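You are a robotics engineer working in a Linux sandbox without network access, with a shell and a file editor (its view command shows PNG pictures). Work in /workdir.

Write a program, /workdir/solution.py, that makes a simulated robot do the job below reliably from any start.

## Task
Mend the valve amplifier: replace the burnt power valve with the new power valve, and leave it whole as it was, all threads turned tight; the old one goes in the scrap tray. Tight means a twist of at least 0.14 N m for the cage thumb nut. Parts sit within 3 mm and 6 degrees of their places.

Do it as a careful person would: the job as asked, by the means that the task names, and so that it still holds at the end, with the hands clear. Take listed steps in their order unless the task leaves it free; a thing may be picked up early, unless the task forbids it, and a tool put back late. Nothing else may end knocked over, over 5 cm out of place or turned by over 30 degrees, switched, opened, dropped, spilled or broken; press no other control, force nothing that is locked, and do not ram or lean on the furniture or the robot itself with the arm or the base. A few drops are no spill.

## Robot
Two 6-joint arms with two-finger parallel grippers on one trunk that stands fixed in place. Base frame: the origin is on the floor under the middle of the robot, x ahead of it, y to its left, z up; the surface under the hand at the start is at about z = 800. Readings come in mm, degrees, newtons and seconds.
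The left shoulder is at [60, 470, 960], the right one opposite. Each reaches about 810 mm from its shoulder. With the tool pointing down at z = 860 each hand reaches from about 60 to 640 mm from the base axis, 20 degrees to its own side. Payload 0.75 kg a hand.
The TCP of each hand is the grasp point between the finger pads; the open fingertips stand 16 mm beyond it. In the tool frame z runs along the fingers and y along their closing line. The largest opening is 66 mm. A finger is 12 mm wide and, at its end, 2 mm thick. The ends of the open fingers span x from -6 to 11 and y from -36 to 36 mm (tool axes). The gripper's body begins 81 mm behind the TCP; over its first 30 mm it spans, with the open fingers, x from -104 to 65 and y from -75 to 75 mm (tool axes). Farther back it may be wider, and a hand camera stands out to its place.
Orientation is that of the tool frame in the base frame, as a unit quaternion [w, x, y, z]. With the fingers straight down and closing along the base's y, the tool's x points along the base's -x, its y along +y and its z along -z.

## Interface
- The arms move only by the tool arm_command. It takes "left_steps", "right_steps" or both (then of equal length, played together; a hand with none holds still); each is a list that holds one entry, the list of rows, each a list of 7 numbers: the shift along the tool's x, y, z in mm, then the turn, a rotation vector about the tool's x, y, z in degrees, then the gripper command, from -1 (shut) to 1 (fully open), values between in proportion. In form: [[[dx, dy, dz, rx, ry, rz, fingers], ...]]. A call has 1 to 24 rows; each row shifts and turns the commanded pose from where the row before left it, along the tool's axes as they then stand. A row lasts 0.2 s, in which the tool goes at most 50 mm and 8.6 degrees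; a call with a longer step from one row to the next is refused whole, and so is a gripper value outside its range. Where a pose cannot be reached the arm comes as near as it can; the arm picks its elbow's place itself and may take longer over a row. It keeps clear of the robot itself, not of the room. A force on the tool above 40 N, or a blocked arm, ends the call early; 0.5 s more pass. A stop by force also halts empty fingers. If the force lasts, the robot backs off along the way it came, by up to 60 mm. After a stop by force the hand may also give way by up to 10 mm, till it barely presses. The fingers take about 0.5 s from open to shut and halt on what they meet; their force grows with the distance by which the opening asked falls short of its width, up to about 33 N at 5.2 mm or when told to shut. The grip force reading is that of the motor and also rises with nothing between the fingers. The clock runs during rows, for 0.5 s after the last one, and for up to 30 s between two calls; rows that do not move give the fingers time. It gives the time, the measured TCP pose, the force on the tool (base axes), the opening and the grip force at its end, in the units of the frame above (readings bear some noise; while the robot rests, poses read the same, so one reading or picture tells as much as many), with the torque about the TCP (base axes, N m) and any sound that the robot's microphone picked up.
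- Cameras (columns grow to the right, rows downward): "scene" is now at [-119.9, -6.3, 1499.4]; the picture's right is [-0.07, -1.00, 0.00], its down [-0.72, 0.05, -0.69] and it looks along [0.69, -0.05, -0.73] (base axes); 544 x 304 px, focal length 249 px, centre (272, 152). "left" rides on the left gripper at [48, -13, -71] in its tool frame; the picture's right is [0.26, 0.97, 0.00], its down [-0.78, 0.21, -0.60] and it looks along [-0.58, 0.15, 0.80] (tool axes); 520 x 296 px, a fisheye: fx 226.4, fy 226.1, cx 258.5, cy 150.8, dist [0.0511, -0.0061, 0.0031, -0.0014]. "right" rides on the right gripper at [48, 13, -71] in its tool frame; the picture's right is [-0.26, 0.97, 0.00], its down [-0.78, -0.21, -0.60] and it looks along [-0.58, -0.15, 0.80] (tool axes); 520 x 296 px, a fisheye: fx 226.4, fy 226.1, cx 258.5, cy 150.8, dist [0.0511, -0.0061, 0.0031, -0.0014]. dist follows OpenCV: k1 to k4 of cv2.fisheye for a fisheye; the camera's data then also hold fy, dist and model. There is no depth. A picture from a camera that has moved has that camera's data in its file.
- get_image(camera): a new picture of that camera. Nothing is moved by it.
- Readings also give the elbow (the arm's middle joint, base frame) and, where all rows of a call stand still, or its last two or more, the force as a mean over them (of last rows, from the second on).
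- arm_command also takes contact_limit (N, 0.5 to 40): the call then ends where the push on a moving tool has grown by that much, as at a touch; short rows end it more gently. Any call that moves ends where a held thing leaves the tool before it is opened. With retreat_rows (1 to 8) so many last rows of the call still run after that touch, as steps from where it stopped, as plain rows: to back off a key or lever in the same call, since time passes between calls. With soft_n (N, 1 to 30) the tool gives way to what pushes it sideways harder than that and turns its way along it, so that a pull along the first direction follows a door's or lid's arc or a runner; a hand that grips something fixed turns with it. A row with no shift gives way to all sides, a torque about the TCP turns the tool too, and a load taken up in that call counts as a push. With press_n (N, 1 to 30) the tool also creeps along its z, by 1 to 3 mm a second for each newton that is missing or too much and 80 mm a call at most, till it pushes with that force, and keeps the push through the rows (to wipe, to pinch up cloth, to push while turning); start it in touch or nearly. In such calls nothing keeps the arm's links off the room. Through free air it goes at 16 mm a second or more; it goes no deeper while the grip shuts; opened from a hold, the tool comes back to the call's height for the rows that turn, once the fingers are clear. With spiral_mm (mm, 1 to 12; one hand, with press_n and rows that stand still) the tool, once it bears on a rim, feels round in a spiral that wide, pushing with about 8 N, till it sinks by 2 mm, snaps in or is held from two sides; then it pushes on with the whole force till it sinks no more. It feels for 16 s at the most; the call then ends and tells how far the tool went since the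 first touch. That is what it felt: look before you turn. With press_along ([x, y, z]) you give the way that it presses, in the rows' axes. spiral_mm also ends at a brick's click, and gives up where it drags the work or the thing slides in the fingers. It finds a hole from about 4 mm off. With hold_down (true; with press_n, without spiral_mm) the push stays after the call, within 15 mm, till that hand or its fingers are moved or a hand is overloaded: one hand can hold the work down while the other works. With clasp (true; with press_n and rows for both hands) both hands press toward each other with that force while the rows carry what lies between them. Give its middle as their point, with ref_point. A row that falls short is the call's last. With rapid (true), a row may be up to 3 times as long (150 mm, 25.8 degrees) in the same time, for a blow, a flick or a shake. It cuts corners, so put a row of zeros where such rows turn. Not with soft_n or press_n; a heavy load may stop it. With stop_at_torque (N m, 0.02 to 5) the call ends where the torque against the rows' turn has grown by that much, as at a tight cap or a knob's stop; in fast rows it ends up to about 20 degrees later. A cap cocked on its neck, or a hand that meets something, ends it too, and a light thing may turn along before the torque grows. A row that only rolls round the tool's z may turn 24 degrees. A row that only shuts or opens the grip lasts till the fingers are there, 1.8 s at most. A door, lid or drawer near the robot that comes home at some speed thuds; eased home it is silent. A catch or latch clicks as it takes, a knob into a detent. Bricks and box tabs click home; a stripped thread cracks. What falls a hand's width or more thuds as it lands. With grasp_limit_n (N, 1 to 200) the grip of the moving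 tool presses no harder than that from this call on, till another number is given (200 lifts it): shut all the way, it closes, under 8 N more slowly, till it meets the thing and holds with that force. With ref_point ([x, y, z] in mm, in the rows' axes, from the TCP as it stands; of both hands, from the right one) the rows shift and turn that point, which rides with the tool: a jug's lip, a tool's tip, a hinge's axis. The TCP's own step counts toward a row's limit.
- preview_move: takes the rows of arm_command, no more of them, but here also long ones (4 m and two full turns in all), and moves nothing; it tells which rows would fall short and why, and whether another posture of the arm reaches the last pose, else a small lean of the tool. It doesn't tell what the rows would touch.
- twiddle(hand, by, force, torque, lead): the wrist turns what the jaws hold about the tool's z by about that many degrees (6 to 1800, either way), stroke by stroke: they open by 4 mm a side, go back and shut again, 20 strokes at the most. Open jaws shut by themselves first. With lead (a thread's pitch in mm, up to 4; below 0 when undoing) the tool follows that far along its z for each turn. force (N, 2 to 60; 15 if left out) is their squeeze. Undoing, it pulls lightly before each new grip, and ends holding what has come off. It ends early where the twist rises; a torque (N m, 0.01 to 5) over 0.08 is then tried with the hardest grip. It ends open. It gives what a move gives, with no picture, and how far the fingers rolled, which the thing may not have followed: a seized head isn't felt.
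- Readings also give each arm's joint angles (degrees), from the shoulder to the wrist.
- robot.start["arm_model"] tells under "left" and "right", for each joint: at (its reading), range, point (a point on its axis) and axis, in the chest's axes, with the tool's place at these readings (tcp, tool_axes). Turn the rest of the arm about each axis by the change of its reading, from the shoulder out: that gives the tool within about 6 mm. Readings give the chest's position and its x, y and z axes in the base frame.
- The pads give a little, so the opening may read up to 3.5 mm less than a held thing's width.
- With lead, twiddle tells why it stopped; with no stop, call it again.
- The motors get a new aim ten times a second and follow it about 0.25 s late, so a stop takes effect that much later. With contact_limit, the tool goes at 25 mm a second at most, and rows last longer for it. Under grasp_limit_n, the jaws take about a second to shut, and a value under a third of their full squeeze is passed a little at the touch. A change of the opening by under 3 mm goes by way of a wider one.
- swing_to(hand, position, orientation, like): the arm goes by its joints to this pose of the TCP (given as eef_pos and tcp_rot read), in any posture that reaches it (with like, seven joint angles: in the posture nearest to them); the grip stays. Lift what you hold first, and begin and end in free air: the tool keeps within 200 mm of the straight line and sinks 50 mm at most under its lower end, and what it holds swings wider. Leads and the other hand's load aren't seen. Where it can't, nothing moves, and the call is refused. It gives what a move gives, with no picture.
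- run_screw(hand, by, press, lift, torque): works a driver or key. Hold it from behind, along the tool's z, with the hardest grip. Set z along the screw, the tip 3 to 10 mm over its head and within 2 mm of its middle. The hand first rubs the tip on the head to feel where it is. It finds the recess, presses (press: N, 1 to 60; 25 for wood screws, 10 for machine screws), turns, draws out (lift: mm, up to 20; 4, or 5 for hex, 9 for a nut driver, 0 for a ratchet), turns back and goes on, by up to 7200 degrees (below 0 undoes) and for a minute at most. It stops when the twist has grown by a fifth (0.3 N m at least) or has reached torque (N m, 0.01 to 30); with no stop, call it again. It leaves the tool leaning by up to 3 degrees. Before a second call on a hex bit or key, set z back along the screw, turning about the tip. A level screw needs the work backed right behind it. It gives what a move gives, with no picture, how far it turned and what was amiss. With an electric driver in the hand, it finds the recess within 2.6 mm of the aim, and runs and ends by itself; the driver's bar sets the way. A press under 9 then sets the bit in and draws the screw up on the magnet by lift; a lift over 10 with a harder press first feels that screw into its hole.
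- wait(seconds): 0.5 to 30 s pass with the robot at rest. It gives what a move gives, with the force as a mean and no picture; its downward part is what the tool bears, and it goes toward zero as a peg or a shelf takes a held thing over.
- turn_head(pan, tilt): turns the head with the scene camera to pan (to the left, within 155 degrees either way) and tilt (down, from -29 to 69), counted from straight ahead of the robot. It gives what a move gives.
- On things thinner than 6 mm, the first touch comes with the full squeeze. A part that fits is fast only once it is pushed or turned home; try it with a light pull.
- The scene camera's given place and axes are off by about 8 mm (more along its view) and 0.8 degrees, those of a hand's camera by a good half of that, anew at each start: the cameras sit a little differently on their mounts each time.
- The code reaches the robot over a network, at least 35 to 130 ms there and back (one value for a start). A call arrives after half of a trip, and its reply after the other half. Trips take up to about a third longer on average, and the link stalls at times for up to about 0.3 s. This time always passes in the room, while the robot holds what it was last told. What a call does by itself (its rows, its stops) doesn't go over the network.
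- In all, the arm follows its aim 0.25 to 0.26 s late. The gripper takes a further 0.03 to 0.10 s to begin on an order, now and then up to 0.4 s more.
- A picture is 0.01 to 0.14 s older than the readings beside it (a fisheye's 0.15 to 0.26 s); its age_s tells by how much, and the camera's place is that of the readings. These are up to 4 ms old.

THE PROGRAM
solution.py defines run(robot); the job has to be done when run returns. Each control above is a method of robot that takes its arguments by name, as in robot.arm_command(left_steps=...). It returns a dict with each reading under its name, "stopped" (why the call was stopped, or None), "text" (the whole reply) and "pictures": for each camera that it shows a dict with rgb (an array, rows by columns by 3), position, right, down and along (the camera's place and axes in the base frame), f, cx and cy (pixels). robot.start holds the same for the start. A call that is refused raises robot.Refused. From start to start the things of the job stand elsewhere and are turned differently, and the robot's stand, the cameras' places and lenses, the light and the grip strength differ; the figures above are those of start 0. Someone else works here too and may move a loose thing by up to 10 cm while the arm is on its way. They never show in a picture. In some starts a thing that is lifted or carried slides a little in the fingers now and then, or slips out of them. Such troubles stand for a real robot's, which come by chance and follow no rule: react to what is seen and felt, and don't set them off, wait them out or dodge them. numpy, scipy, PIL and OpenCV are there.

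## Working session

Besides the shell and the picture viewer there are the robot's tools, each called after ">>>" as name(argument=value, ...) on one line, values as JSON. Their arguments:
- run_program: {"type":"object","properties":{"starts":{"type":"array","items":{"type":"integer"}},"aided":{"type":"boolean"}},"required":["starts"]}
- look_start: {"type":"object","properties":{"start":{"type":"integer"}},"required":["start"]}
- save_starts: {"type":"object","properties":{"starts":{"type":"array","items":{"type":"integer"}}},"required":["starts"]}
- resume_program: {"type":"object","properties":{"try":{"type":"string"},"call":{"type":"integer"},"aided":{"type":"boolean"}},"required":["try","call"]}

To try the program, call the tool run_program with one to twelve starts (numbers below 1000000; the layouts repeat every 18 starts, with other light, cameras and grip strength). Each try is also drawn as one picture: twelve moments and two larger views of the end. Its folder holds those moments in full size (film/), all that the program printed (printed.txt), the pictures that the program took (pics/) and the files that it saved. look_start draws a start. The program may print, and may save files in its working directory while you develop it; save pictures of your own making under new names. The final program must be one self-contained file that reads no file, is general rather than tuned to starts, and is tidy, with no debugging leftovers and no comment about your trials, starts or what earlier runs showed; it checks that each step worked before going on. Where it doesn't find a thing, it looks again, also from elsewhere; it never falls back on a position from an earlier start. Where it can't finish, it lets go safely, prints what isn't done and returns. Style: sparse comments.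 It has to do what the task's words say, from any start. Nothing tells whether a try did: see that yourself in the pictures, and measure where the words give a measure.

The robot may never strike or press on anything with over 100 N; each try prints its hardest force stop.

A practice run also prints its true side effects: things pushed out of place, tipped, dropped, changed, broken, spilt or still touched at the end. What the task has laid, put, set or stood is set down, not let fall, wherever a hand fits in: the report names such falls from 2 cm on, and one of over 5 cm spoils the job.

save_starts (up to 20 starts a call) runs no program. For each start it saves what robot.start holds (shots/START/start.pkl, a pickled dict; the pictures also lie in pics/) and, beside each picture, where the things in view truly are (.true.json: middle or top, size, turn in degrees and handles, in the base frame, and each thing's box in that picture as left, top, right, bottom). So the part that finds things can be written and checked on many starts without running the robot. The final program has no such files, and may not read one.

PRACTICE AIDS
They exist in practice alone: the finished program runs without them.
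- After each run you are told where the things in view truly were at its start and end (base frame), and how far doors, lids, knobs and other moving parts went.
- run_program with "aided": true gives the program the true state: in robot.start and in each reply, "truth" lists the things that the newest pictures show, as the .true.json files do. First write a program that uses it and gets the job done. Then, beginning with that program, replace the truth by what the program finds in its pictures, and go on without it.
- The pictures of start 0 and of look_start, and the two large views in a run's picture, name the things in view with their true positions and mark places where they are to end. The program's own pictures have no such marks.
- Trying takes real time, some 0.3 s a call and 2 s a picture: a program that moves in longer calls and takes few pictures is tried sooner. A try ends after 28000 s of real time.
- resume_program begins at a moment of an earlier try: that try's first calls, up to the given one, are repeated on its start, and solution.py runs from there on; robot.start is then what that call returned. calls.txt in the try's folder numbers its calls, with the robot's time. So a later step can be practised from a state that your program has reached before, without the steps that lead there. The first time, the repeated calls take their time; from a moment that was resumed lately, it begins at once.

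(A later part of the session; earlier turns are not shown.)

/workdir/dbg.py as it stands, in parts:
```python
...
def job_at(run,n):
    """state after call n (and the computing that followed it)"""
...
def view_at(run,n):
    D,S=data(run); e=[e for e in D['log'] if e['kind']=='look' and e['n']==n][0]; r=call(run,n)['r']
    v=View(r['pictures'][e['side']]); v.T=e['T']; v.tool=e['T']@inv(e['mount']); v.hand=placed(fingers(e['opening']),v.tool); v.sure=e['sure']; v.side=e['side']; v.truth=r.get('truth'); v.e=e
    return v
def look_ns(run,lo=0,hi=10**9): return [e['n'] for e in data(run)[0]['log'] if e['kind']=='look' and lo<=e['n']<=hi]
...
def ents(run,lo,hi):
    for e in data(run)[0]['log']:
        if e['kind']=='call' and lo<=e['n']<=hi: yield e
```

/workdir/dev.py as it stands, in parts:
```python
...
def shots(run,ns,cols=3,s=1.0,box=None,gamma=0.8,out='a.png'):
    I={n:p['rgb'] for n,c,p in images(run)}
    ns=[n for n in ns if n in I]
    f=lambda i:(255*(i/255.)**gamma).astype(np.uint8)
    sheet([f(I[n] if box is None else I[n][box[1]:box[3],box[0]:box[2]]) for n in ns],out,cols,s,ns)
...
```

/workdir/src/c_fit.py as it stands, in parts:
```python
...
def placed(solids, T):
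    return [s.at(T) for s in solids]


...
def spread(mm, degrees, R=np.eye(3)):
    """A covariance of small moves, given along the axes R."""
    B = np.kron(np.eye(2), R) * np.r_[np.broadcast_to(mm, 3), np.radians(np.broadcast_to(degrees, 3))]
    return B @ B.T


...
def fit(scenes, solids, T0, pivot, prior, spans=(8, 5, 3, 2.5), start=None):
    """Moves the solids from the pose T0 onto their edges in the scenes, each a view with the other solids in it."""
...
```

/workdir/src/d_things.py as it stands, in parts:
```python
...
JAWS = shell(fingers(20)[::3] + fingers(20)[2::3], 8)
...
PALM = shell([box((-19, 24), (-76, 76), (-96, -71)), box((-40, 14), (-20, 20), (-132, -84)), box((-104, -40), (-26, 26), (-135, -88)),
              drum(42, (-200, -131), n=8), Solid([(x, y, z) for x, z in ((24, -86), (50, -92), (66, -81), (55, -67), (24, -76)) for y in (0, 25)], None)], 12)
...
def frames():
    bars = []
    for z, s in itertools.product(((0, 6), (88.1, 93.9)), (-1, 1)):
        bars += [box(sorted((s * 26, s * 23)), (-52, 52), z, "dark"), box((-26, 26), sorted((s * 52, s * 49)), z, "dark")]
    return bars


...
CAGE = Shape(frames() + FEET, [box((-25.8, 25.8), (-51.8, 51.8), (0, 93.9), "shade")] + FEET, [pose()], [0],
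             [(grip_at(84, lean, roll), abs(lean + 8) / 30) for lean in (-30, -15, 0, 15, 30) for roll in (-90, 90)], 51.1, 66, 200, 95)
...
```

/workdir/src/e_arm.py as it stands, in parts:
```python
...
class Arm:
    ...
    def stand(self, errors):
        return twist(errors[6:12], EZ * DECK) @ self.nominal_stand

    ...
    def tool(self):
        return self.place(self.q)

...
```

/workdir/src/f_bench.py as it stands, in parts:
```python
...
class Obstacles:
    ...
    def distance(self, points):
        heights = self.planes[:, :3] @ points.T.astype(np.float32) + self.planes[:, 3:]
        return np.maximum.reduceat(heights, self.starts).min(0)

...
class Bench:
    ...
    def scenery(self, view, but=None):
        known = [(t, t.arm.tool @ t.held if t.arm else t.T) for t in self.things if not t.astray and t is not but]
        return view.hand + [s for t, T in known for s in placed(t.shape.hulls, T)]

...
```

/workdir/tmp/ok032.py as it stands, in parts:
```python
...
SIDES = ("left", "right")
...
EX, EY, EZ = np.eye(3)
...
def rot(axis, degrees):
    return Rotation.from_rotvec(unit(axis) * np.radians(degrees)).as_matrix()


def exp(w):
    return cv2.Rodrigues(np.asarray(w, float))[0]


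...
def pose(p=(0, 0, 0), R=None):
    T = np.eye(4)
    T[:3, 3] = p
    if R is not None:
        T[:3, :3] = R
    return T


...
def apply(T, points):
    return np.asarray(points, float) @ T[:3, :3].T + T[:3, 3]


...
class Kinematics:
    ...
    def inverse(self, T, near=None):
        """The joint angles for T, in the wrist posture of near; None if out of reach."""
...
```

```bash
cd /workdir && cat src/h_job.py src/x_log.py src/x_fault.py dbg.py
```

```text
def turned(T, turns=VALVE.turns[::2], cost=0.0):
    return [(T @ spin(turn), cost) for turn in turns]


def share_of(view, points, *colours):
    """For each point, whether it shows one of the colours."""
    tone = sample(view.tone, view.project(points)[:, None])[:, 0] - view.cast
    return np.max([likeness(tone, *np.float32(COLOURS[colour])) for colour in colours], 0)


class Job(Hands):
    def __init__(self, robot):
        super().__init__(robot)
        self.cage = Thing("cage", CAGE, pose(EZ * DECK))
        # A nut is taken so turned that the hand's camera and motor keep clear of the cage.
        self.nuts = [Thing("thumb nut", NUT, pose((0, y, FOOT), rot(EZ, -90 * np.sign(y)))) for y in STUDS]
        self.valves = [Thing("power valve", VALVE, pose((0, y, SEAT))) for y in SOCKETS]
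        self.tray, self.new = Thing("scrap tray", TRAY), Thing("new valve", VALVE)
        self.things += [self.cage, self.tray, self.new] + self.nuts + self.valves
        self.old = None

    def steps(self):
        return ([("find the amplifier", self.locate), ("find the scrap tray", partial(self.find, self.tray)),
                 ("find the new valve", partial(self.find, self.new))] +
                [("take a thumb nut off", partial(self.unscrew, nut)) for nut in self.nuts] +
                [("lift the cage off", self.park_cage), ("tell which valve is burnt", self.tell_valves),
                 ("put the burnt valve in the tray", self.scrap), ("fit the new valve", self.fit_valve),
                 ("put the cage back", self.fit_cage)] +
                [("screw a thumb nut on tight", partial(self.screw, nut)) for nut in self.nuts])

    def locate(self):
        for arm in self.arms:
            for roll in (0, 40, -40, 80):
                arm.swing(arm.home + roll * np.eye(6)[5])
                if arm.learn_fingers(arm.picture()):
                    break
            else:
                raise Lost(f"the {arm.side} camera doesn't show the fingers")
        for pan, tilt in ((5, 50), (25, 55), (-20, 55), (0, 40), (0, 62)):
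            self.robot.turn_head(pan=pan, tilt=tilt)
            T = find_board(View(self.robot.get_image(camera="scene")["pictures"]["scene"]))
            if T is not None:
                break
        else:
            raise Lost("the amplifier is not in sight")
        for arm in self.arms:
            arm.nominal_stand = inv(T)
        for arm in self.arms:
            self.calibrate(arm)

    def spots(self, thing):
        """A base and the goals on it where a thing can wait, with a good gap to the other loose things."""
        if thing.shape is NUT:
            spots = [(pose((x, 0, DECK - FOOT)) @ thing.home, cost) for x, cost in ((36, 0), (58, 0.5), (-30, 1))]
            return self.amp, [goal for T, cost in spots for goal in turned(T, (0, 20, -20), cost)]
        if thing.shape is CAGE:
            places = [(5, y, BOARD) for y in (180, 205, 230)] + [(0, y, BENCH) for y in (-340, -390, -440)]
            spots, turns = [(pose(p, rot(EZ, yaw)), 0) for p in places for yaw in (90, -90)], [0]
        else:
            places = [(x, y, BOARD) for x in (-45, 50) for y in (-215, 200)] + [(x, y, BENCH) for x in (-45, 50) for y in (-335, -420)]
            spots = [(pose(p, rot(EZ, 180 + yaw)) @ VALVE.rests[1], abs(yaw) / 60) for p in places for yaw in range(-90, 91, 30)]
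            turns = VALVE.turns[::2]
        loose = Obstacles([HOLDER] + self.hulls(thing, self.board))
        gaps = [loose.distance(apply(T, thing.shell)).min() for T, _ in spots]
        return self.board, [goal for (T, cost), gap in zip(spots, gaps) if gap > 15 for goal in turned(T, turns, cost + 30 / gap)]

    def set_aside(self, thing):
        self.leave(thing, self.put(thing, *self.spots(thing)) or self.let_down(thing))

    def leave(self, thing, arm):
        self.withdraw(arm)
        self.check(thing, self.look(arm))

    def fetch(self, thing):
        """Sets aside a thing that lies awkwardly. A valve that no grip reaches is first rolled, best toward the robot."""
        grips, ways = thing.shape.grips, []
        if abs(thing.T[2, 2]) < 0.7:
            across = unit(np.cross(thing.T[:3, 2], EZ))
            grips, ways = grips + NIPS, sorted([across, -across] * 6, key=lambda way: way[0])
        while not (plan := self.plan(thing, *self.spots(thing), grips)):
            while ways and not self.roll(thing, ways[0]):
                ways = [way for way in ways if way @ ways[0] < 0]
            if not ways:
                thing.astray = True
                raise Trouble(f"the {thing.name} is out of reach")
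            ways.pop(0)
        self.pick(thing, plan)

    def move(self, thing, base, goals, entry=0.0):
        """Takes a thing to one of the goals. Where one grip won't do, sets it aside for another."""
        if base.astray:
            self.find(base)
        if thing.astray:
            self.find(thing)
        if thing.arm is None and (plan := self.plan(thing, base, goals, thing.shape.grips)):
            self.pick(thing, plan)
        if thing.arm is None:
            self.fetch(thing)
        elif arm := self.put(thing, base, goals, entry):
            return arm
        self.set_aside(thing)
        raise Trouble(f"the {thing.name} needs another grip")

    def rise(self, nut):
        """How high a nut stands over the cage's foot; None if it is not on its stud."""
        if nut.astray:
            self.find(nut)
        return None if nut.arm else self.over_home(nut, nut.T)

    def centre_on(self, nut, arm, expected):
        """Measures a nut's rise, and sets the fingers round it."""
        view = self.look(arm)
        T = raised(self.amp.T @ nut.home, expected)
        found = fit([(view, self.scenery(view, nut))], NUT.solids, T, T[:3, 3], spread((0.5, 0.5, 3), 0.03), (6, 4, 3, 2.5))
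        if found.share < 0.35:
            nut.astray = True
            raise Trouble("the thumb nut is not on its stud")
        nut.T = found.T
        arm.move(nut.T @ NUT.grips[0][0], 5, 0.7)
        return nut.T[2, 3] - FOOT

    def strokes(self, arm, way, count, pinch=17.0):
        """Turns a nut by strokes as long as the cage allows. A slight pinch slips once the nut bears."""
        loose, tight = 27 / 33 - 1, pinch / 33 - 1
        turns = [-15.5] + [-15.5, -15.2, 0, 15.2, 15.5, 15.3, 0, -15.3] * count + [0] * 4
        turns[-6:-4] = 7.7, 0.1
        jaws = [loose] + ([loose] + [tight] * 4 + [loose] * 3) * count + [loose] * 4
        arm.send([arm.command @ spin(way * turn) for turn in turns], jaws, grasp_limit_n=200)

    def comes_off(self, nut, arm):
        arm.grip(0)
        start = arm.tool
        for height in (3, 6, 9):
            arm.lean_on(raised(start, height))
            if arm.force[2] < -6:
                arm.lean_on(start)
                arm.grip(27)
                return False
            if arm.tool[2, 3] > start[2, 3] + 3:
                break
        nut.T = arm.tool @ inv(start) @ nut.T
        self.close(nut, arm)
        self.withdraw(arm)
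        return True

    def reach_stud(self, nut):
        grip, obstacles = NUT.grips[0][0], self.obstacles(nut)
        nut.T = raised(self.amp.T @ nut.home, self.rise(nut))
        costs = [self.effort(arm, nut.T @ grip, NUT, obstacles, 0.4) + 0.2 * (not arm.out) for arm in self.arms]
        if min(costs) == np.inf:
            raise Lost("a thumb nut is out of reach")
        arm = self.arms[int(np.argmin(costs))]
        self.reach(nut, arm, grip, 0.4)
        return arm

    def unscrew(self, nut):
        if self.rise(nut) is not None:
            arm = self.reach_stud(nut)
            rise = self.centre_on(nut, arm, self.rise(nut))
            for _ in range(20):
                if rise > 4.7 and self.comes_off(nut, arm):
                    break
                count = int(np.clip((5.3 - rise) / RISE, 4, 15))
                self.strokes(arm, -1, count)
                rise = self.centre_on(nut, arm, min(rise + RISE * count, 5.3))
            else:
                raise Trouble("the thumb nut does not come off")
        self.leave(nut, self.move(nut, *self.spots(nut)))

    def screw(self, nut):
        arm = self.move(nut, self.amp, [(raised(nut.home, 4.4), 0)]) if self.rise(nut) is None else self.reach_stud(nut)
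        rise = self.centre_on(nut, arm, nut.T[2, 3] - FOOT)
        for _ in range(20):
            if rise < 0.8 and self.tighten(arm):
                self.centre_on(nut, arm, 0)
                return self.withdraw(arm)
            count = int(np.clip(rise / RISE, 5, 15))
            self.strokes(arm, 1, count, 17 if rise > 2 else 18.5)
            rise = self.centre_on(nut, arm, max(rise - RISE * count, 0))
        raise Trouble("the thumb nut does not get tight")

    def tighten(self, arm):
        """Strokes with the full grip, till the twist is well over what is asked, also less what stays when let go."""
        middle, twist = arm.command, 0.0
        for needed in (0.25, 0.25, 0.22, 0.2):
            arm.send([middle @ spin(-12)] * 2)
            arm.grip(0)
            for turn in range(-8, 13, 4):
                arm.send([middle @ spin(turn)] * 2)
                twist = arm.torque[2]
                if twist > 0.28:
                    break
            arm.grip(27)
            twist -= max(arm.torque[2], 0)
            if not 0.08 < twist < needed:
                break
        arm.send([middle] * 2)
        return twist >= needed

    def park_cage(self):
        self.leave(self.cage, self.move(self.cage, *self.spots(self.cage)))

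    def tell_valves(self):
        """A burnt valve has a white top."""
        seen = []
        for _ in range(4):
            view = self.peek(apply(self.amp.T, EZ * (SEAT + 60)), 200, seen)
            seen.append(view.T[:3, 2])
            white = [share_of(view, apply(valve.T, ring(5, 76)), "white").mean() for valve in self.valves]
            if abs(white[0] - white[1]) > 0.4:
                self.old = self.valves[int(np.argmax(white))]
                self.old.name, self.old.shape = "burnt valve", BURNT
                return
        raise Lost("neither valve looks burnt")

    def tray_is_filled(self):
        view = self.peek(apply(self.tray.T, self.tray.centre), 220, but=self.tray)
        self.check(self.tray, view)
        points = apply(self.tray.T, list(itertools.product(range(-48, 49, 4), range(-32, 33, 4), [14])))
        rays = view.rays(view.project(points))
        seen = view.shows(view.project(points)) & np.isinf([s.hit(view.T[:3, 3], rays) for s in view.hand]).all(0)
        self.filled = (seen & (share_of(view, points, "red", "maroon") < 0.5)).sum()
        return self.filled > 35

    def scrap(self):
        lying = [pose(EZ * 4, rot(EZ, yaw + end)) @ VALVE.rests[1] for yaw in (0, 20, -20) for end in (0, 180)]
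        if self.tray.astray:
            self.find(self.tray)
        if self.old.arm or not self.tray_is_filled():
            self.withdraw(self.move(self.old, self.tray, [goal for T in lying for goal in turned(T)]))
            if not self.tray_is_filled():
                self.old.astray = True
                raise Trouble("the burnt valve is not in the tray")

    def fit_valve(self):
        self.new.home = self.old.home
        self.leave(self.new, self.move(self.new, self.amp, turned(self.new.home), 11))

    def fit_cage(self):
        self.leave(self.cage, self.move(self.cage, self.amp, [(self.cage.home, 0)], 9.2))

    def recover(self):
        """Takes stock of the hands after a trouble, and draws them clear."""
        for arm in self.arms:
            if arm.out:
                arm.settle()
                for thing in self.things:
                    if thing.arm is arm and abs(arm.opening - thing.shape.width) > 4:
                        T = arm.tool @ thing.held
                        thing.T, thing.arm, thing.astray = raised(T, -self.height(thing, T)), None, True
                self.withdraw(arm)

    def attempt(self, step):
        for left in reversed(range(10)):
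            try:
                if left < 9:
                    self.recover()
                return step()
            except (Trouble, self.robot.Refused) as trouble:
                print("trouble:", trouble)
                if not left:
                    raise Lost(trouble)

    def finish(self):
        self.recover()
        for thing in self.things:
            if thing.arm:
                self.set_aside(thing)
        for arm in self.arms:
            self.park(arm)


def run(robot):
    job = Job(robot)
    steps = job.steps() + [("draw the hands clear", job.finish)]
    while steps:
        try:
            job.attempt(steps[0][1])
            steps.pop(0)
        except Lost as reason:
            print(f"Giving up, as {reason}. Not done: {'; '.join(name for name, _ in steps)}.")
            steps = steps[1:][-1:]


import os, pickle, traceback, time, json
np.set_printoptions(precision=2, suppress=True, linewidth=200)
RESUME = json.load(open('/workdir/resume.json')) if os.path.exists('/workdir/resume.json') else None
LOG, STATE, LIVE, FIRST, JOB, STEP = [], {}, {}, [], [], [0]
SHAPES = dict(AMPLIFIER=AMPLIFIER, CAGE=CAGE, NUT=NUT, VALVE=VALVE, BURNT=BURNT, TRAY=TRAY)
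def snapshot():
    s = {k: {a: b for a, b in vars(o).items() if a not in ('robot', 'reply', 'kin', 'found', 'arms')} for k, o in LIVE.items()}
    if JOB:
        j = JOB[0]
        s['things'] = [dict({a: b for a, b in vars(t).items() if a not in ('shape', 'arm', 'shell', 'scenes')}, arm=t.arm and t.arm.side, shape=([k for k, v in SHAPES.items() if v is t.shape] + [None])[0]) for t in j.things]
        s['job'] = dict(old=j.old and j.things.index(j.old), step=STEP[0], rest={a: b for a, b in vars(j).items() if type(b) in (np.ndarray, float, int, bool, tuple)})
    return pickle.dumps(s)
def saved():
    return pickle.loads(pickle.load(open('/workdir/runs/%s/state.pkl' % RESUME[0], 'rb'))[RESUME[1]])
_init = Arm.__init__
def init(self, robot, side):
    if RESUME:
        now = robot.start; robot.start = pickle.load(open('/workdir/runs/%s/log.pkl' % RESUME[0], 'rb'))['start']
        _init(self, robot, side); FIRST.append(robot.start); robot.start = now
        vars(self).update(saved()[side])
    else:
        _init(self, robot, side)
    LIVE[side] = self
Arm.__init__ = init
_jinit = Job.__init__
def jinit(self, robot):
    _jinit(self, robot); JOB.append(self)
    if RESUME:
        s = saved()
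        for t, d in zip(self.things, s['things']):
            shape = SHAPES.get(d['shape'], t.shape); d.pop('centre', 0); d.pop('missed', 0); vars(t).update(d); t.shape = shape; t.scenes = []; t.arm = d['arm'] and LIVE[d['arm']]
        self.old = s['job']['old'] and self.things[s['job']['old']]; vars(self).update(s['job']['rest']); STEP[0] = s['job']['step']
Job.__init__ = jinit
_steps = Job.steps
def steps(self):
    def marked(k, name, f):
        STEP[0] = k; note('== [%d] t=%.0f step %d %s' % (self.robot.n, self.robot.clock, k, name)); return f()
    all_ = [(name, partial(marked, k, name, f)) for k, (name, f) in enumerate(_steps(self))]
    return all_[STEP[0]:(RESUME[2] if RESUME and len(RESUME) > 2 else None)]
Job.steps = steps
OUT = open("notes.txt", "w")
def note(*a):
    print(*a, file=OUT, flush=True)
def truth(r, name):
    t = r['truth']; t = t['things'] if isinstance(t, dict) else t
    return [x for x in t if x['name'] == name and 'centre' in x]
class Proxy:
    def __init__(s, robot):
        s._r = robot; s.start = robot.start; s.Refused = robot.Refused; s.n = RESUME[1] if RESUME else 0; s.clock = 0
    def __getattr__(s, name):
        def call(**kw):
            STATE[s.n] = snapshot()
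            try:
                r = getattr(s._r, name)(**kw)
            except s.Refused as e:
                note('  [%d] REFUSED' % s.n, name, e); raise
            s.n += 1; s.clock = r.get('clock') or s.clock
            LOG.append(dict(kind='call', n=s.n, name=name, kw=kw, r=r))
            if r.get('stopped'): note('  [%d] STOPPED' % s.n, r['stopped'])
            if r.get('heard'): note('  [%d] SOUND' % s.n, r['heard'])
            return r
        return call
_picture = Arm.picture
def picture(self):
    v = _picture(self)
    LOG.append(dict(kind='look', n=self.robot.n, side=self.side, T=v.T, tool=self.tool, mount=self.mount(self.errors), errors=self.errors.copy(), opening=self.opening, sure=True, stand=self.stand(self.errors), q=self.q))
    return v
Arm.picture = picture
_look = Bench.look
def look(self, arm):
    v = _look(self, arm)
    note('  [%d] look' % self.robot.n, arm.side, v.amp.count, round(v.amp.share, 2), 'tool', arm.tool[:3, 3], 'amp', show(self.amp.T))
    return v
Bench.look = look
_cal = Bench.calibrate
def cal(self, arm):
    _cal(self, arm); e = arm.errors
    note('  [%d] calibrated' % self.robot.n, arm.side, e[:6], arm.stand(e)[:3, 3], e[12:15], np.degrees(e[15:]))
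Bench.calibrate = cal
def show(x):
    if isinstance(x, Thing): return x.name
    if isinstance(x, View): return ''
    if isinstance(x, Arm): return x.side
    if isinstance(x, np.ndarray) and x.shape == (4, 4): return 'T%s/%s' % (x[:3, 3], np.degrees(log(x[:3, :3])).round(1))
    if isinstance(x, (list, tuple)): return '[%d]' % len(x) if len(x) > 4 else '(' + ' '.join(map(show, x)) + ')'
    return '%.2f' % x if isinstance(x, float) else str(x)
def traced(cls, name):
    f = getattr(cls, name)
    def g(self, *a, **k):
        try:
            r = f(self, *a, **k)
        except (Trouble, Lost) as e:
            note('  [%d] %s !! %r' % (self.robot.n, name, e)); raise
        th = [x for x in a if isinstance(x, Thing)]
        arm = [x for x in self.arms if x.out]
        note('  [%d] %s(%s) -> %s' % (self.robot.n, name, ' '.join(show(x) for x in a if not isinstance(x, (list, np.ndarray))), show(r)), *([('T=' + show(th[0].T)) if th[0].T is not None else 'held=' + show(inv(th[0].held)) if th[0].arm else 'lost'] if th else []),
             *(['F', arm[0].force, 'o', arm[0].opening] if arm and name in ('close', 'lower', 'comes_off', 'check_held') else []),
             *(['fit', self.found.count, round(self.found.share, 2)] if name.startswith('check') else []),
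             *(['slid', round(self.slid.share, 2), np.array(apart(self.slid.T, self.found.T))] if name.startswith('check') else []), *([self.filled] if name == 'tray_is_filled' else []))
        return r
    setattr(cls, name, g)
for cls, names in ((Bench, 'confirm find'), (Hands, 'plan roll check check_held close lower goes_in put'), (Job, 'centre_on comes_off tighten recover tray_is_filled')):
    for name in names.split():
        if hasattr(cls, name): traced(cls, name)
_run = run
def run(robot):
    p = Proxy(robot)
    try:
        _run(p)
    except Exception:
        note(traceback.format_exc()); print(traceback.format_exc()[-600:])
    finally:
        note('calls', p.n, 'cpu', time.process_time(), 'clock', p.clock)
        STATE[p.n] = snapshot(); pickle.dump(STATE, open('state.pkl', 'wb'))
        pickle.dump(dict(start=FIRST[0] if FIRST else robot.start, log=LOG), open('log.pkl', 'wb'))


FAULT = list(RESUME[3:]) if RESUME else []
_bring = Bench.bring
def bring(self, arm, T, opening=None):
    held = [t for t in self.things if t.arm is arm]
    for f in FAULT:
        if f[0] == 'drop' and held and f[1] in held[0].name:
            FAULT.remove(f)
            path = self.route(arm, arm.joints(T)); k = max(1, int(len(path) * f[2]))
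            arm.follow(path[:k], free=False); note('DROP at', show(arm.tool @ held[0].held))
            arm.grip(66); arm.grip(0)
            return arm.follow(path[k:]) if k < len(path) else None
        if f[0] == 'shift' and (f[5] == 'any' or held):
            FAULT.remove(f)
            t = [t for t in self.things if f[1] in t.name][0]
            t.T = pose((f[2], f[3], 0)) @ t.T @ spin(f[4]); t.scenes = []; note('SHIFT', t.name)
            raise Trouble('injected')
    return _bring(self, arm, T, opening)
Bench.bring = bring
from dev import *
import sys
exec(src('a_base','b_cam','c_fit','d_things','e_arm','f_bench','g_hands','h_job'))
G=globals(); SH=dict(AMPLIFIER=AMPLIFIER, CAGE=CAGE, NUT=NUT, VALVE=VALVE, BURNT=BURNT, TRAY=TRAY)
_c={}
def data(run):
    if run not in _c: _c[run]=load(run),pickle.load(open(f'/workdir/runs/{run}/state.pkl','rb'))
    return _c[run]
def job_at(run,n):
    """state after call n (and the computing that followed it)"""
    D,S=data(run); s=pickle.loads(S[n])
    class R:
        start=D['start']; Refused=KeyError
    j=Job(R)
    for a in j.arms:
        vars(a).update(s[a.side])
    for t,d in zip(j.things,s['things']):
        shape=SH.get(d['shape'],t.shape); d.pop('centre',0); vars(t).update(d); t.shape=shape; t.arm=d['arm'] and j.arms[SIDES.index(d['arm'])]
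    j.old=s['job']['old'] and j.things[s['job']['old']]; vars(j).update(s['job']['rest'])
    return j
def call(run,n): return [e for e in data(run)[0]['log'] if e['kind']=='call' and e['n']==n][0]
def view_at(run,n):
    D,S=data(run); e=[e for e in D['log'] if e['kind']=='look' and e['n']==n][0]; r=call(run,n)['r']
    v=View(r['pictures'][e['side']]); v.T=e['T']; v.tool=e['T']@inv(e['mount']); v.hand=placed(fingers(e['opening']),v.tool); v.sure=e['sure']; v.side=e['side']; v.truth=r.get('truth'); v.e=e
    return v
def look_ns(run,lo=0,hi=10**9): return [e['n'] for e in data(run)[0]['log'] if e['kind']=='look' and lo<=e['n']<=hi]
def tr(r,name):
    t=r['truth'] if isinstance(r,dict) and 'truth' in r else r; t=t['things'] if isinstance(t,dict) else t
    return [x for x in t if x['name']==name and 'centre' in x]
def draw(run,n,who=None,s=2,box=None,amp=False):
    j=job_at(run,n); v=view_at(run,n)
    who=dict(amp=1,cage=2,tray=3,new=4,n0=5,n1=6,old=7,good=8)[who]; t=j.things[who]
    T=t.T if t.T is not None else v.tool@t.held
    return overlay(G,v,placed(t.shape.solids,T),j.scenery(v,j.things[who])+(placed(FITTINGS,T) if who==1 else []),s,box=box)
def ents(run,lo,hi):
    for e in data(run)[0]['log']:
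        if e['kind']=='call' and lo<=e['n']<=hi: yield e
```

```bash
cd /workdir && ls runs/041_start243 runs/041_start243/film && grep -v ' look ' runs/041_start243/notes.txt | sed 's/  */ /g' | cut -c1-220 | head -90; cat dev.py
```

```text
runs/041_start243:
calls.txt
film
film.png
log.pkl
notes.txt
pics
printed.txt
solution.py
state.pkl

runs/041_start243/film:
00_0s.png
01_43s.png
02_92s.png
03_142s.png
04_204s.png
05_295s.png
06_370s.png
07_513s.png
08_711s.png
09_881s.png
10_1031s.png
11_1199s.png
== [266] t=0 step 6 tell which valve is burnt
== [268] t=649 step 7 put the burnt valve in the tray
 [270] check(scrap tray ) -> None T=T[ -32.6 -202.51 808.32]/[ 0. 0. 90.] fit 71 0.78 slid 0.81 [0.12 0.03]
 [270] tray_is_filled() -> False 0
 [270] plan(burnt valve scrap tray) -> (left T[-4.51 0. 55.15]/[ 0. 110. 0.] T[ -1.21 -27.22 855.5 ]/[-0. -0. 6.8] 1.00) T=T[ -1.21 -27.22 855.5 ]/[ 0. 0. -0.7]
 [273] check(burnt valve ) -> None T=T[ -1.3 -26.98 855.5 ]/[-0. -0. 6.8] fit 40 0.49 slid 0.44 [0.14 0. ]
 [279] check(burnt valve 1.50) -> None T=T[ -1.15 -27. 855.53]/[-0. 0. 6.8] fit 68 0.55 slid 0.55 [1.77 0. ]
 [282] close(burnt valve left) -> None held=T[-4.53 0.01 55.09]/[ 0.1 110.1 -0. ] F [1.1 0.5 0.7] o 25.5
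 [283] SOUND pop
 [285] check_held(burnt valve) -> held=T[-4.55 -0.11 54.95]/[ 0.1 110.1 -0. ] F [ 0.5 -0.3 -0.8] o 25.5 fit 78 0.6 slid 0.72 [0.79 1.87]
SHIFT scrap tray
 [285] put !! Trouble('injected')
 [287] recover() -> None
== [287] t=694 step 7 put the burnt valve in the tray
 [288] check_held(burnt valve) -> held=T[-4.58 -0.13 54.85]/[ 0.1 110.1 -0. ] F [ 0. 0.1 -0.6] o 25.5 fit 72 0.55 slid 0.69 [0.73 1.96]
 [291] check_held(burnt valve) -> held=T[-3.71 -0. 54.1 ]/[ 0.1 110.4 0. ] F [-1.5 2.1 3.6] o 25.5 fit 62 0.6 slid 0.75 [0.95 0.28]
 [291] check !! Trouble('the scrap tray is not where it was')
 [291] put !! Trouble('the scrap tray is not where it was')
 [293] recover() -> None
== [293] t=705 step 7 put the burnt valve in the tray
 [301] confirm(scrap tray) -> True T=T[ -35.52 -199.68 808.33]/[ 0. -0. 89.8]
 [301] find(scrap tray) -> None T=T[ -35.52 -199.68 808.33]/[ 0. -0. 89.8]
 [302] check_held(burnt valve) -> held=T[-3.72 0.12 54.04]/[ 0.1 110.4 0. ] F [ 0.1 -0.2 -0.2] o 66.0 fit 86 0.62 slid 0.62 [0.46 0.72]
 [307] check_held(burnt valve) -> held=T[-3.7 0.12 53.94]/[ 0.1 110.4 0. ] F [-1.2 1.2 -0.7] o 25.5 fit 84 0.56 slid 0.57 [0.76 0.72]
 [307] check(scrap tray ) -> None T=T[ -35.45 -198.91 808.36]/[ 0. -0. 89.7] fit 54 0.65 slid 0.63 [1.07 1.29]
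 [314] check_held(burnt valve) -> held=T[-3.69 0.14 53.89]/[ 0.1 110.4 0. ] F [-0.7 0.2 -1.7] o 25.5 fit 100 0.71 slid 0.66 [1.32 1.33]
 [316] lower(burnt valve 4) -> 1.06 held=T[-3.69 0.14 53.89]/[ 0.1 110.4 0. ] F [ 0.8 -1. 6.6] o 25.5
 [317] put(burnt valve scrap tray 0.00) -> left T=T[ -35.64 -238.39 828.03]/[-70.5 70.9 68.1]
 [321] check(scrap tray ) -> None T=T[ -33.17 -201.04 808.36]/[ 0. -0. 89.6] fit 30 0.33 slid 0.57 [2.18 1.5 ]
 [321] tray_is_filled() -> True 143
== [321] t=762 step 8 fit the new valve
 [321] plan(new valve amplifier) -> (left T[-5.34 0. 46.29]/[ 0. 100. 0.] T[ 186.47 -200.42 817.24]/[-96.1 45.6 85. ] 1.00) T=T[ 186.47 -200.42 817.24]/[-94.6 52.8 90.1]
 [325] check(new valve ) -> None T=T[ 184.73 -199.45 817.17]/[-95.3 46.4 84.2] fit 58 0.63 slid 0.61 [0.01 0.04]
 [329] check(new valve 1.50) -> None T=T[ 185.63 -199.46 817.19]/[-95.5 46.2 84.3] fit 88 0.7 slid 0.68 [0.34 0.33]
 [333] close(new valve left) -> None held=T[-5.06 -0.01 45.74]/[ -0.2 100.1 0. ] F [-0.9 -0.1 -0.6] o 25.6
 [336] check_held(new valve) -> held=T[-5.05 0.03 45.93]/[ -0.2 100.2 0. ] F [ 4.4 -4.3 0.2] o 25.6 fit 84 0.64 slid 0.69 [1.87 0.54]
DROP at T[ 79.34 -121.13 954.13]/[-59.4 21.8 51.4]
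 [338] SOUND thud
 [341] check_held !! Trouble('the new valve has slipped from the fingers')
 [341] put !! Trouble('the new valve has slipped from the fingers')
 [343] recover() -> None
== [343] t=810 step 8 fit the new valve
 [357] confirm(new valve) -> True T=T[147.34 48.27 815.22]/[ 69.8 70.5 -68.1]
 [357] find(new valve) -> None T=T[147.34 48.27 815.22]/[ 69.8 70.5 -68.1]
 [357] plan(new valve amplifier) -> None T=T[147.34 48.27 815.22]/[ 69.8 70.5 -68.1]
 [357] plan(new valve board) -> (left T[-18. 0. 45.3]/[ 0. 90. 0.] T[147.34 48.27 815.22]/[ 69.8 70.5 -68.1] 0.45) T=T[147.34 48.27 815.22]/[ 69.8 70.5 -68.1]
 [360] check(new valve ) -> None T=T[147.8 47.67 815.33]/[ 70.3 70.1 -68.7] fit 55 0.67 slid 0.72 [0.43 0.38]
 [363] check(new valve 1.50) -> None T=T[148.09 47.86 815.44]/[ 70.4 69.9 -68.9] fit 72 0.66 slid 0.66 [0.12 0.13]
 [368] close(new valve left) -> None held=T[-17.92 0.02 45.39]/[ 0. 89.9 -0.1] F [-1.4 0.7 -0.2] o 25.0
 [371] check_held(new valve) -> held=T[-17.91 0.03 45.48]/[ 0. 89.8 -0. ] F [ 4. -2. -0.4] o 25.0 fit 90 0.73 slid 0.77 [0.72 0.46]
 [374] check_held(new valve) -> held=T[-17.91 0.08 45.49]/[ 0. 89.8 -0. ] F [ 0.6 -0.4 -0.8] o 25.0 fit 93 0.75 slid 0.74 [0.14 0.07]
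 [381] check_held(new valve) -> held=T[-17.92 0.09 45.5 ]/[ 0. 89.8 -0. ] F [-2. 3.9 -1.7] o 25.0 fit 90 0.75 slid 0.74 [0.06 0.35]
 [386] lower(new valve 4) -> 0.69 held=T[-17.92 0.09 45.5 ]/[ 0. 89.8 -0. ] F [ 2.2 -1.5 8.5] o 25.0
 [387] put(new valve board) -> left T=T[ -5.52 -335. 815.68]/[ 112.5 -30.1 -108.6]
 [389] check(new valve ) -> None T=T[ -4.1 -338.35 815.76]/[ 112.8 -31.9 -109.6] fit 60 0.66 slid 0.61 [0.88 2.27]
 [391] recover() -> None
== [391] t=928 step 8 fit the new valve
 [391] plan(new valve amplifier) -> (right T[-4.51 0. 55.15]/[ 0. 110. 0.] T[ -4.1 -338.35 815.76]/[-128.7 1.8 124.1] 1.00) T=T[ -4.1 -338.35 815.76]/[ 112.8 -31.9 -109.6]
 [397] check(new valve ) -> None T=T[ -5.75 -335.96 815.74]/[-129. 1.3 124.3] fit 17 0.14 slid 0.57 [2.66 0.74]
 [401] check(new valve 1.50) -> None T=T[ -5.78 -336.45 815.75]/[-128.8 2. 123.8] fit 53 0.52 slid 0.51 [0.36 1.16]
 [406] close(new valve right) -> None held=T[-4.65 -0.01 55.91]/[ -0.2 109.8 -0.1] F [ 0.6 -0.3 0.1] o 25.5
 [409] check_held(new valve) -> held=T[-4.65 0.07 55.83]/[ -0.2 109.8 -0.1] F [-0.4 -0.1 -1.1] o 25.5 fit 53 0.56 slid 0.62 [1.44 2.43]
 [412] check_held(new valve) -> held=T[-4.65 0.09 55.79]/[ -0.1 109.8 -0.1] F [-1.5 -2.6 -1.1] o 25.5 fit 35 0.38 slid 0.38 [1.14 1.33]
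 [414] check_held(new valve) -> held=T[-4.64 0.12 55.81]/[ -0.1 109.8 -0.1] F [ 0.2 -0.2 -0.1] o 25.5 fit 53 0.51 slid 0.65 [2.38 4.66]
 [426] SOUND snap
 [428] lower(new valve 15) -> 0.30 held=T[-4.64 0.12 55.81]/[ -0.1 109.8 -0.1] F [-0.2 0.6 6.8] o 25.6
 [428] goes_in(new valve 11) -> True held=T[-4.64 0.12 55.81]/[ -0.1 109.8 -0.1]
 [429] put(new valve amplifier 11) -> right T=T[ -2.39 -26.71 855.5 ]/[ 0. 0. 89.1]
 [431] check(new valve ) -> None T=T[ -2.86 -29.25 855.49]/[ 0. -0. 89.1] fit 24 0.37 slid 0.53 [2.53 0. ]
== [431] t=1000 step 9 put the cage back
 [431] plan(cage amplifier) -> (left T[ 0. -3.3 84. ]/[127.3 127.3 0. ] T[ 4.59 180.23 808.34]/[ 0. 0. 89.9] 1.00) T=T[ 4.59 180.23 808.34]/[ 0. 0. 89.9]
 [436] check !! Trouble('the cage is not where it was')
 [438] recover() -> None
== [438] t=1016 step 9 put the cage back
 [444] confirm(cage) -> True T=T[ 0.27 234.55 808.29]/[ 0. 0. 86.]
 [444] find(cage) -> None T=T[ 0.27 234.55 808.29]/[ 0. 0. 86.]
 [444] plan(cage amplifier) -> None T=T[ 0.27 234.55 808.29]/[ 0. 0. 86.]
 [444] plan(cage board) -> None T=T[ 0.27 234.55 808.29]/[ 0. 0. 86.]
 [446] recover() -> None
== [446] t=1037 step 9 put the cage back
 [452] confirm(cage) -> True T=T[ 0.27 234.9 808.31]/[ 0. 0. 86.1]
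 [452] find(cage) -> None T=T[ 0.27 234.9 808.31]/[ 0. 0. 86.1]
 [452] plan(cage amplifier) -> None T=T[ 0.27 234.9 808.31]/[ 0. 0. 86.1]
 [452] plan(cage board) -> None T=T[ 0.27 234.9 808.31]/[ 0. 0. 86.1]
 [454] recover() -> None
== [454] t=1056 step 9 put the cage back
 [460] confirm(cage) -> True T=T[ 0.03 234.4 808.29]/[ 0. 0. 86.1]
 [460] find(cage) -> None T=T[ 0.03 234.4 808.29]/[ 0. 0. 86.1]
 [460] plan(cage amplifier) -> None T=T[ 0.03 234.4 808.29]/[ 0. 0. 86.1]
 [460] plan(cage board) -> None T=T[ 0.03 234.4 808.29]/[ 0. 0. 86.1]
import pickle,numpy as np,cv2
from PIL import Image
np.set_printoptions(precision=2,suppress=True,linewidth=200)
def load(run):
    return pickle.load(open(f'/workdir/runs/{run}/log.pkl','rb'))
def pics(run,tag=None,side=None):
    return [e for e in load(run)['log'] if e['kind']=='pic' and (tag is None or e['tag'].startswith(tag)) and (side is None or e['cam']==side)]
def sheet(ims,out,cols=2,s=1.0,labels=None):
    ims=[cv2.resize(i,None,fx=s,fy=s,interpolation=cv2.INTER_CUBIC) if s!=1 else i.copy() for i in ims]
    h,w=max(i.shape[0] for i in ims),max(i.shape[1] for i in ims)
    W=np.zeros((h*((len(ims)+cols-1)//cols),w*cols,3),np.uint8)
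    for k,i in enumerate(ims):
        i=np.ascontiguousarray(i if i.ndim==3 else np.dstack([i]*3))
        cv2.putText(i,str(labels[k] if labels else k),(3,14),0,0.45,(0,255,255),1)
        W[(k//cols)*h:(k//cols)*h+i.shape[0],(k%cols)*w:(k%cols)*w+i.shape[1]]=i
    Image.fromarray(W).save('/workdir/tmp/'+out)
def grid(im,s,box=None,step=20,gamma=1.0):
    l,t,r,b=box or (0,0,im.shape[1],im.shape[0])
    im=(255*(np.asarray(im,float)/255)**gamma).astype(np.uint8)
    o=cv2.resize(im[t:b,l:r],None,fx=s,fy=s,interpolation=cv2.INTER_CUBIC)
    for x in range(-(-l//step)*step,r,step):
        cv2.putText(o,str(x),(int((x-l+.5)*s)-10,o.shape[0]-4),0,0.35,(0,255,255),1)
        for y in range(-(-t//step)*step,b,step): cv2.circle(o,(int((x-l+.5)*s),int((y-t+.5)*s)),1,(0,255,255),-1)
    for y in range(-(-t//step)*step,b,step): cv2.putText(o,str(y),(2,int((y-t+.5)*s)+4),0,0.35,(0,255,255),1)
    return o
def overlay(g,view,solids,others=[],s=3,span=3,gamma=0.7,box=None):
    im=(255*(view.rgb/255)**gamma).astype(np.uint8)
    o=cv2.resize(im,None,fx=s,fy=s,interpolation=cv2.INTER_CUBIC)
    e=g['visible_edges'](view,solids,others)
    if len(e.points):
        off,q=g['find_edges'](view,e,span)
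        for p,a,b in zip(view.project(e.points),off,q):
            c=(0,255,0) if b>0.2 and abs(a)<1 else (255,160,0) if b>0.2 else (255,0,255)
            cv2.circle(o,(int(((p[0]+.5)*s-.5)*8),int(((p[1]+.5)*s-.5)*8)),8,c,-1,cv2.LINE_AA,3)
    if box is not None:
        l,t,r,b=[int(x*s) for x in box]; o=o[max(t,0):b,max(l,0):r]
    return o
def src(*names):
    return ''.join(open(f'/workdir/src/{n}.py').read() for n in names)
def calls(run): return [e for e in load(run)['log'] if e['kind']=='call']
def images(run,lo=0,hi=10**9,cam=None):
    return [(e['n'],e['kw']['camera'],e['r']['pictures'][e['kw']['camera']]) for e in calls(run) if e['name']=='get_image' and lo<=e['n']<=hi and cam in(None,e['kw']['camera'])]
def shots(run,ns,cols=3,s=1.0,box=None,gamma=0.8,out='a.png'):
    I={n:p['rgb'] for n,c,p in images(run)}
    ns=[n for n in ns if n in I]
    f=lambda i:(255*(i/255.)**gamma).astype(np.uint8)
    sheet([f(I[n] if box is None else I[n][box[1]:box[3],box[0]:box[2]]) for n in ns],out,cols,s,ns)
def looks(g,run):
    L=load(run)['log']; I={e['n']:e['r']['pictures'][e['kw']['camera']] for e in L if e['kind']=='call' and e['name']=='get_image'}
    out={}
    for e in L:
        if e['kind']=='look':
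            v=g['View'](I[e['n']]); v.T=e['T']; v.e=e; v.tool=e['T']@g['inv'](e['mount']); v.hand=g['placed'](g['fingers'](e['opening']),v.tool); out[e['n']]=v
    return out
def rect(g,v,O,u,w,size,s=6,step=10,gamma=0.6):
    """picture rectified on the plane O + a*u (right) + b*w (up)"""
    a=(np.arange(int(size[0]*s))+.5)/s-size[0]/2; b=size[1]/2-(np.arange(int(size[1]*s))+.5)/s
    P=np.array(O,float)+a[None,:,None]*np.array(u,float)+b[:,None,None]*np.array(w,float)
    px=v.project(P); im=g['sample'](v.rgb,px)*v.shows(px)[...,None]; im=np.ascontiguousarray((255*(im/255)**gamma).astype(np.uint8))
    for k in np.arange(-(size[0]//2//step)*step,size[0]/2,step):
        for j in np.arange(-(size[1]//2//step)*step,size[1]/2,step):
            cv2.circle(im,(int((k+size[0]/2)*s),int((size[1]/2-j)*s)),2 if k==0 or j==0 else 1,(255,0,0) if k==0 and j==0 else (0,255,255),-1)
    return im
def views(g,run):
    """every hand picture of a run, posed by the arm's state just after it"""
    D=load(run); S=pickle.load(open(f'/workdir/runs/{run}/state.pkl','rb')); out={}
    L={e['n']:e for e in D['log'] if e['kind']=='look'}
    class R: start=D['start']
    arms={s:g['Arm'](R,s) for s in g['SIDES']}
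    for e in D['log']:
        if e['kind']=='call' and e['name']=='get_image' and e['kw']['camera']!='scene' and e['n'] in S:
            s=e['kw']['camera']; a=arms[s]; vars(a).update(pickle.loads(S[e['n']])[s])
            v=g['View'](e['r']['pictures'][s]); v.mount=a.mount(a.errors); v.T=L[e['n']]['T'] if e['n'] in L else a.tool@v.mount
            v.tool=v.T@g['inv'](v.mount); v.opening=a.opening; v.hand=g['placed'](g['fingers'](a.opening),v.tool); v.truth=e['r'].get('truth'); v.side=s; v.n=e['n']; v.stand=a.stand(a.errors)
            out[e['n']]=v
    return out
```

```bash
cd /workdir && export OMP_NUM_THREADS=1 && cat > t.py <<'E'
from dbg import *
run='041_start243'
for n in look_ns(run,266,445):
    j=job_at(run,n); v=view_at(run,n)
    A=pose((4.59,180.23,808.34),rot(EZ,89.9)); B=pose((0.27,234.55,808.29),rot(EZ,86))
    o=j.scenery(v,j.cage)
    fa=fit([(v,o)],CAGE.solids,A,A[:3,3],spread((1,1,.1),(.03,.03,1)),(3,2.5))
    fb=fit([(v,o)],CAGE.solids,B,B[:3,3],spread((1,1,.1),(.03,.03,1)),(3,2.5))
    print(n,v.side,v.tool[:3,3].round(),'A',fa.count,fa.total,'B',fb.count,fb.total)
for e in ents(run,266,445):
    r=e['r']
    if 'left_wrist_force' in r:
        f=[np.linalg.norm(r[s+'_wrist_force']) for s in SIDES]
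        if max(f)>8: print(e['n'],e['name'],np.round(f,1))
E
python3 t.py
```

```text
268 left [-70.  34. 998.] A 133 200 B 13 134
270 left [ -94. -134.  908.] A 0 0 B 0 0
273 left [-47. -30. 923.] A 19 55 B 15 61
279 left [-11. -28. 910.] A 35 42 B 12 34
285 left [ -6. -29. 937.] A 19 41 B 0 42
288 left [ -6. -28. 947.] A 25 46 B 0 30
291 left [  -5. -258.  851.] A 0 0 B 0 0
297 right [-119. -329.  952.] A 0 0 B 0 0
299 right [-110. -238.  896.] A 0 0 B 0 0
301 right [ -12. -276.  896.] A 3 3 B 0 5
302 left [-137.  195. 1123.] A 11 20 B 0 0
307 left [ -38. -181.  840.] A 0 0 B 0 0
314 left [ -35. -185.  836.] A 0 0 B 0 0
321 left [-125. -188.  909.] A 0 0 B 0 2
325 left [ 151. -156.  857.] A 0 0 B 0 0
329 left [ 159. -160.  828.] A 0 0 B 0 0
336 left [ 159. -158.  850.] A 0 0 B 0 0
341 left [ -6. -30. 930.] A 42 48 B 13 37
346 left [ -79. -132. 1014.] A 45 70 B 12 53
348 left [-168. -164.  952.] A 44 69 B 13 67
350 left [-118.  -36.  953.] A 124 152 B 19 118
352 left [ 60. -69. 947.] A 60 84 B 23 59
354 left [170. -28. 876.] A 24 27 B 0 38
357 left [204.  42. 876.] A 6 23 B 0 0
360 left [150.   0. 872.] A 0 0 B 0 0
363 left [148.   3. 838.] A 0 0 B 0 0
371 left [148.   3. 864.] A 0 0 B 0 0
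374 left [ -52. -324.  841.] A 0 0 B 0 0
381 left [ -51. -327.  836.] A 0 0 B 0 0
389 left [ -51. -311.  851.] A 0 0 B 0 0
397 right [ -75. -334.  853.] A 0 0 B 0 0
401 right [ -63. -335.  824.] A 0 0 B 0 0
409 right [ -63. -336.  835.] A 0 0 B 0 0
412 right [ -2. -32. 933.] A 11 14 B 5 21
414 right [ -3. -31. 928.] A 8 14 B 6 18
431 right [ -3. -69. 915.] A 12 20 B 10 13
436 left [ 11. 178. 935.] A 1 351 B 254 329
440 left [-125.  152. 1000.] A 6 209 B 109 168
442 left [-104.  168.  989.] A 8 223 B 145 216
444 left [ 49. 119. 988.] A 33 247 B 169 258
386 arm_command [8.9 1.1]
426 arm_command [ 0.6 11.1]
```

View /workdir/runs/041_start243/film.png

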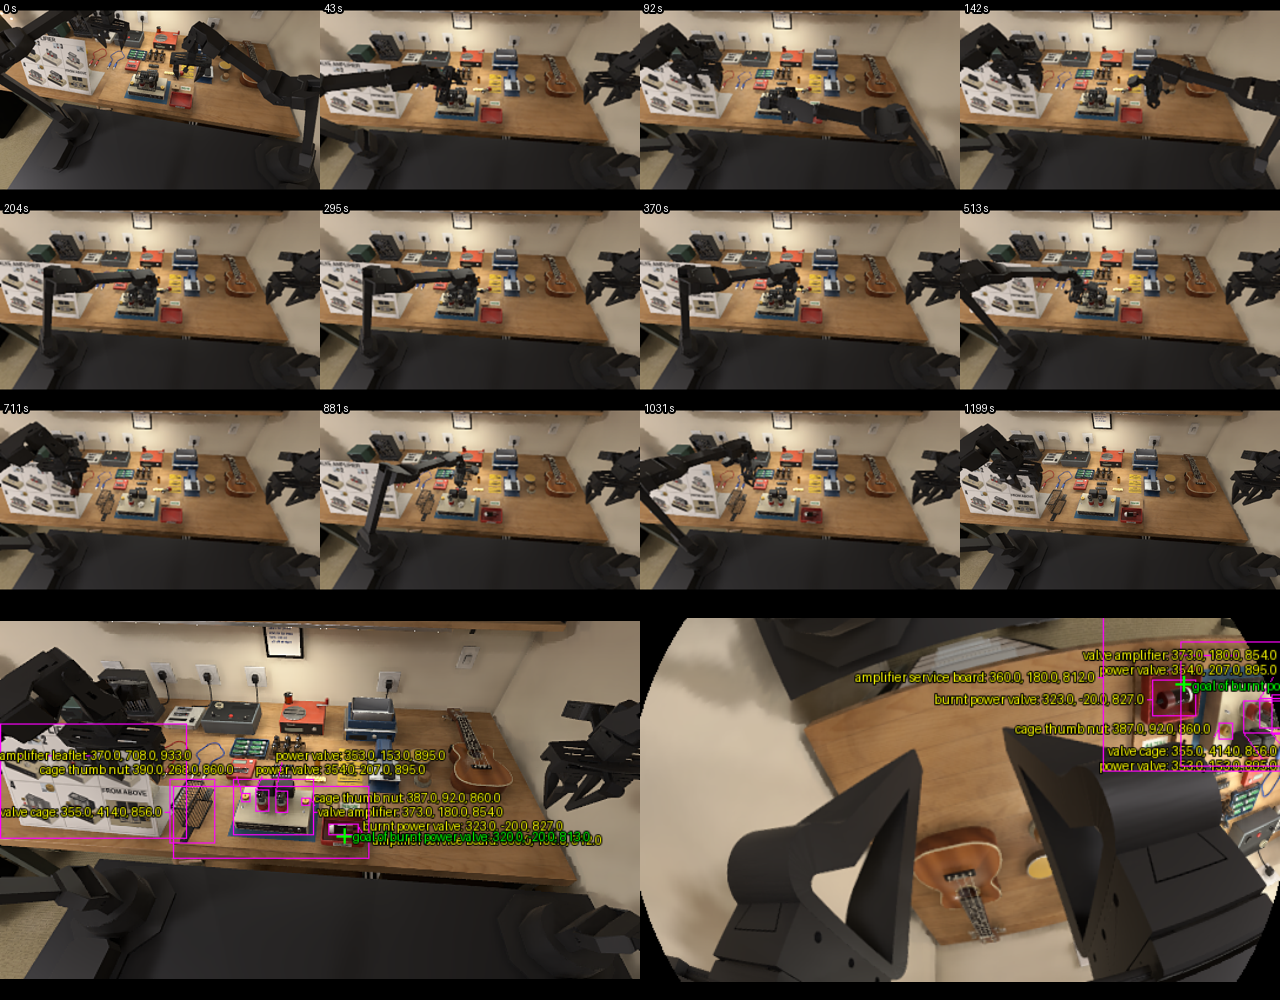

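```bash
cd /workdir && export OMP_NUM_THREADS=1 && cat > t.py <<'E'
from dbg import *
run='041_start243'
A=pose((4.59,180.23,808.34),rot(EZ,89.9))
ob=Obstacles(placed(CAGE.hulls,A))
for e in ents(run,409,437):
    if e['name']!='arm_command': print(e['n'],e['name']); continue
    j=job_at(run,e['n']-1)
    for a in j.arms:
        rows=e['kw'].get(a.side+'_steps')
        if not rows: continue
        T=a.command; ds=[];q=a.q
        for r in rows[0]:
            T=T@pose(r[:3],exp(np.radians(r[3:6]))); q=a.kin.inverse(T,q)
            F,joints,_=a.kin.frames(q+a.errors[:6])
            hand=np.vstack([PALM*(1,np.sign(a.nominal_mount[1,3]),1),JAWS+np.outer(np.sign(JAWS[:,1]),EY)*(a.opening/2-10)])
            S=a.stand(a.errors)
            ds.append((ob.distance(apply(S@F,hand)).min().round(), ob.distance(apply(S,np.linspace(joints[2],joints[3],8))).min().round()))
        print(e['n'],a.side,round(e['r']['clock'],1),np.array(ds).T.astype(int).tolist())
shots(run,[412,414,431,436],2,1.3)
E
python3 t.py; cat runs/041_start243/printed.txt | tail -30
```

```text
409 get_image
410 right 972.8 [[407, 403, 395, 384, 373, 362, 352, 342, 332, 323, 314, 304, 289, 273, 259, 245, 232, 220, 208, 197, 188, 179, 171, 168], [488, 490, 489, 485, 476, 471, 465, 459, 454, 448, 443, 438, 432, 427, 422, 417, 412, 407, 402, 397, 391, 386, 380, 375]]
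411 right 974.4 [[168, 168, 168, 168, 168], [374, 373, 373, 373, 374]]
412 get_image
413 right 976.5 [[169, 169, 169, 169, 169, 168], [374, 374, 374, 374, 374, 374]]
414 get_image
415 right 978.9 [[168, 169, 169, 169, 169, 168], [374, 374, 374, 374, 374, 374]]
416 right 980.2 [[165, 165, 165, 167], [372, 372, 372, 374]]
417 right 981.5 [[168, 168, 168, 168], [374, 374, 374, 374]]
418 right 982.9 [[169, 169, 169, 168], [375, 375, 375, 374]]
419 right 984.2 [[166, 166, 166, 168], [373, 373, 373, 374]]
420 right 985.5 [[166, 166, 166, 167], [373, 373, 373, 374]]
421 right 986.9 [[167, 166, 166, 166], [373, 372, 372, 372]]
422 right 988.2 [[167, 167, 166, 166], [373, 372, 372, 372]]
423 right 989.6 [[168, 167, 167, 167], [373, 373, 373, 373]]
424 right 991.0 [[168, 168, 168, 168], [373, 373, 373, 373]]
425 right 992.3 [[168, 168, 168, 168], [373, 373, 373, 373]]
426 right 993.6 [[167, 168, 168, 168], [373, 374, 374, 374]]
427 right 995.0 [[167, 167, 167, 167], [373, 372, 372, 372]]
428 right 996.3 [[168, 169, 169, 169], [373, 374, 374, 374]]
429 right 997.5 [[169, 169], [374, 374]]
430 right 1000.1 [[171, 176, 184, 191, 199, 204, 207, 207, 207, 205], [378, 383, 391, 398, 406, 411, 413, 413, 413, 411]]
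431 get_image
432 right 1005.9 [[209, 216, 227, 240, 255, 273, 292, 312, 334, 356, 378, 398, 418, 431, 445, 459, 474, 490, 507, 525, 543, 558, 570, 582], [416, 423, 434, 447, 460, 474, 489, 503, 518, 532, 546, 560, 573, 585, 597, 609, 620, 631, 641, 651, 661, 670, 679, 687]]
433 right 1008.0 [[595, 608, 622, 632, 636, 636, 636, 633], [696, 704, 711, 717, 719, 719, 719, 715]]
434 left 1009.2 [[210, 210], [343, 343]]
435 left 1012.8 [[204, 192, 174, 154, 133, 111, 88, 64, 39, 22, 14, 14, 14, 20], [343, 347, 352, 356, 350, 328, 305, 281, 256, 238, 230, 230, 230, 236]]
436 get_image
437 wait
trouble: injected
trouble: the scrap tray is not where it was
trouble: the new valve has slipped from the fingers
trouble: the new valve needs another grip
trouble: the cage is not where it was
trouble: the cage is out of reach
trouble: the cage is out of reach
trouble: the cage is out of reach
trouble: the cage is out of reach
trouble: the cage is out of reach
trouble: the cage is out of reach
trouble: the cage is out of reach
trouble: the cage is out of reach
trouble: the cage is out of reach
Giving up, as the cage is out of reach. Not done: put the cage back; draw the hands clear.
```

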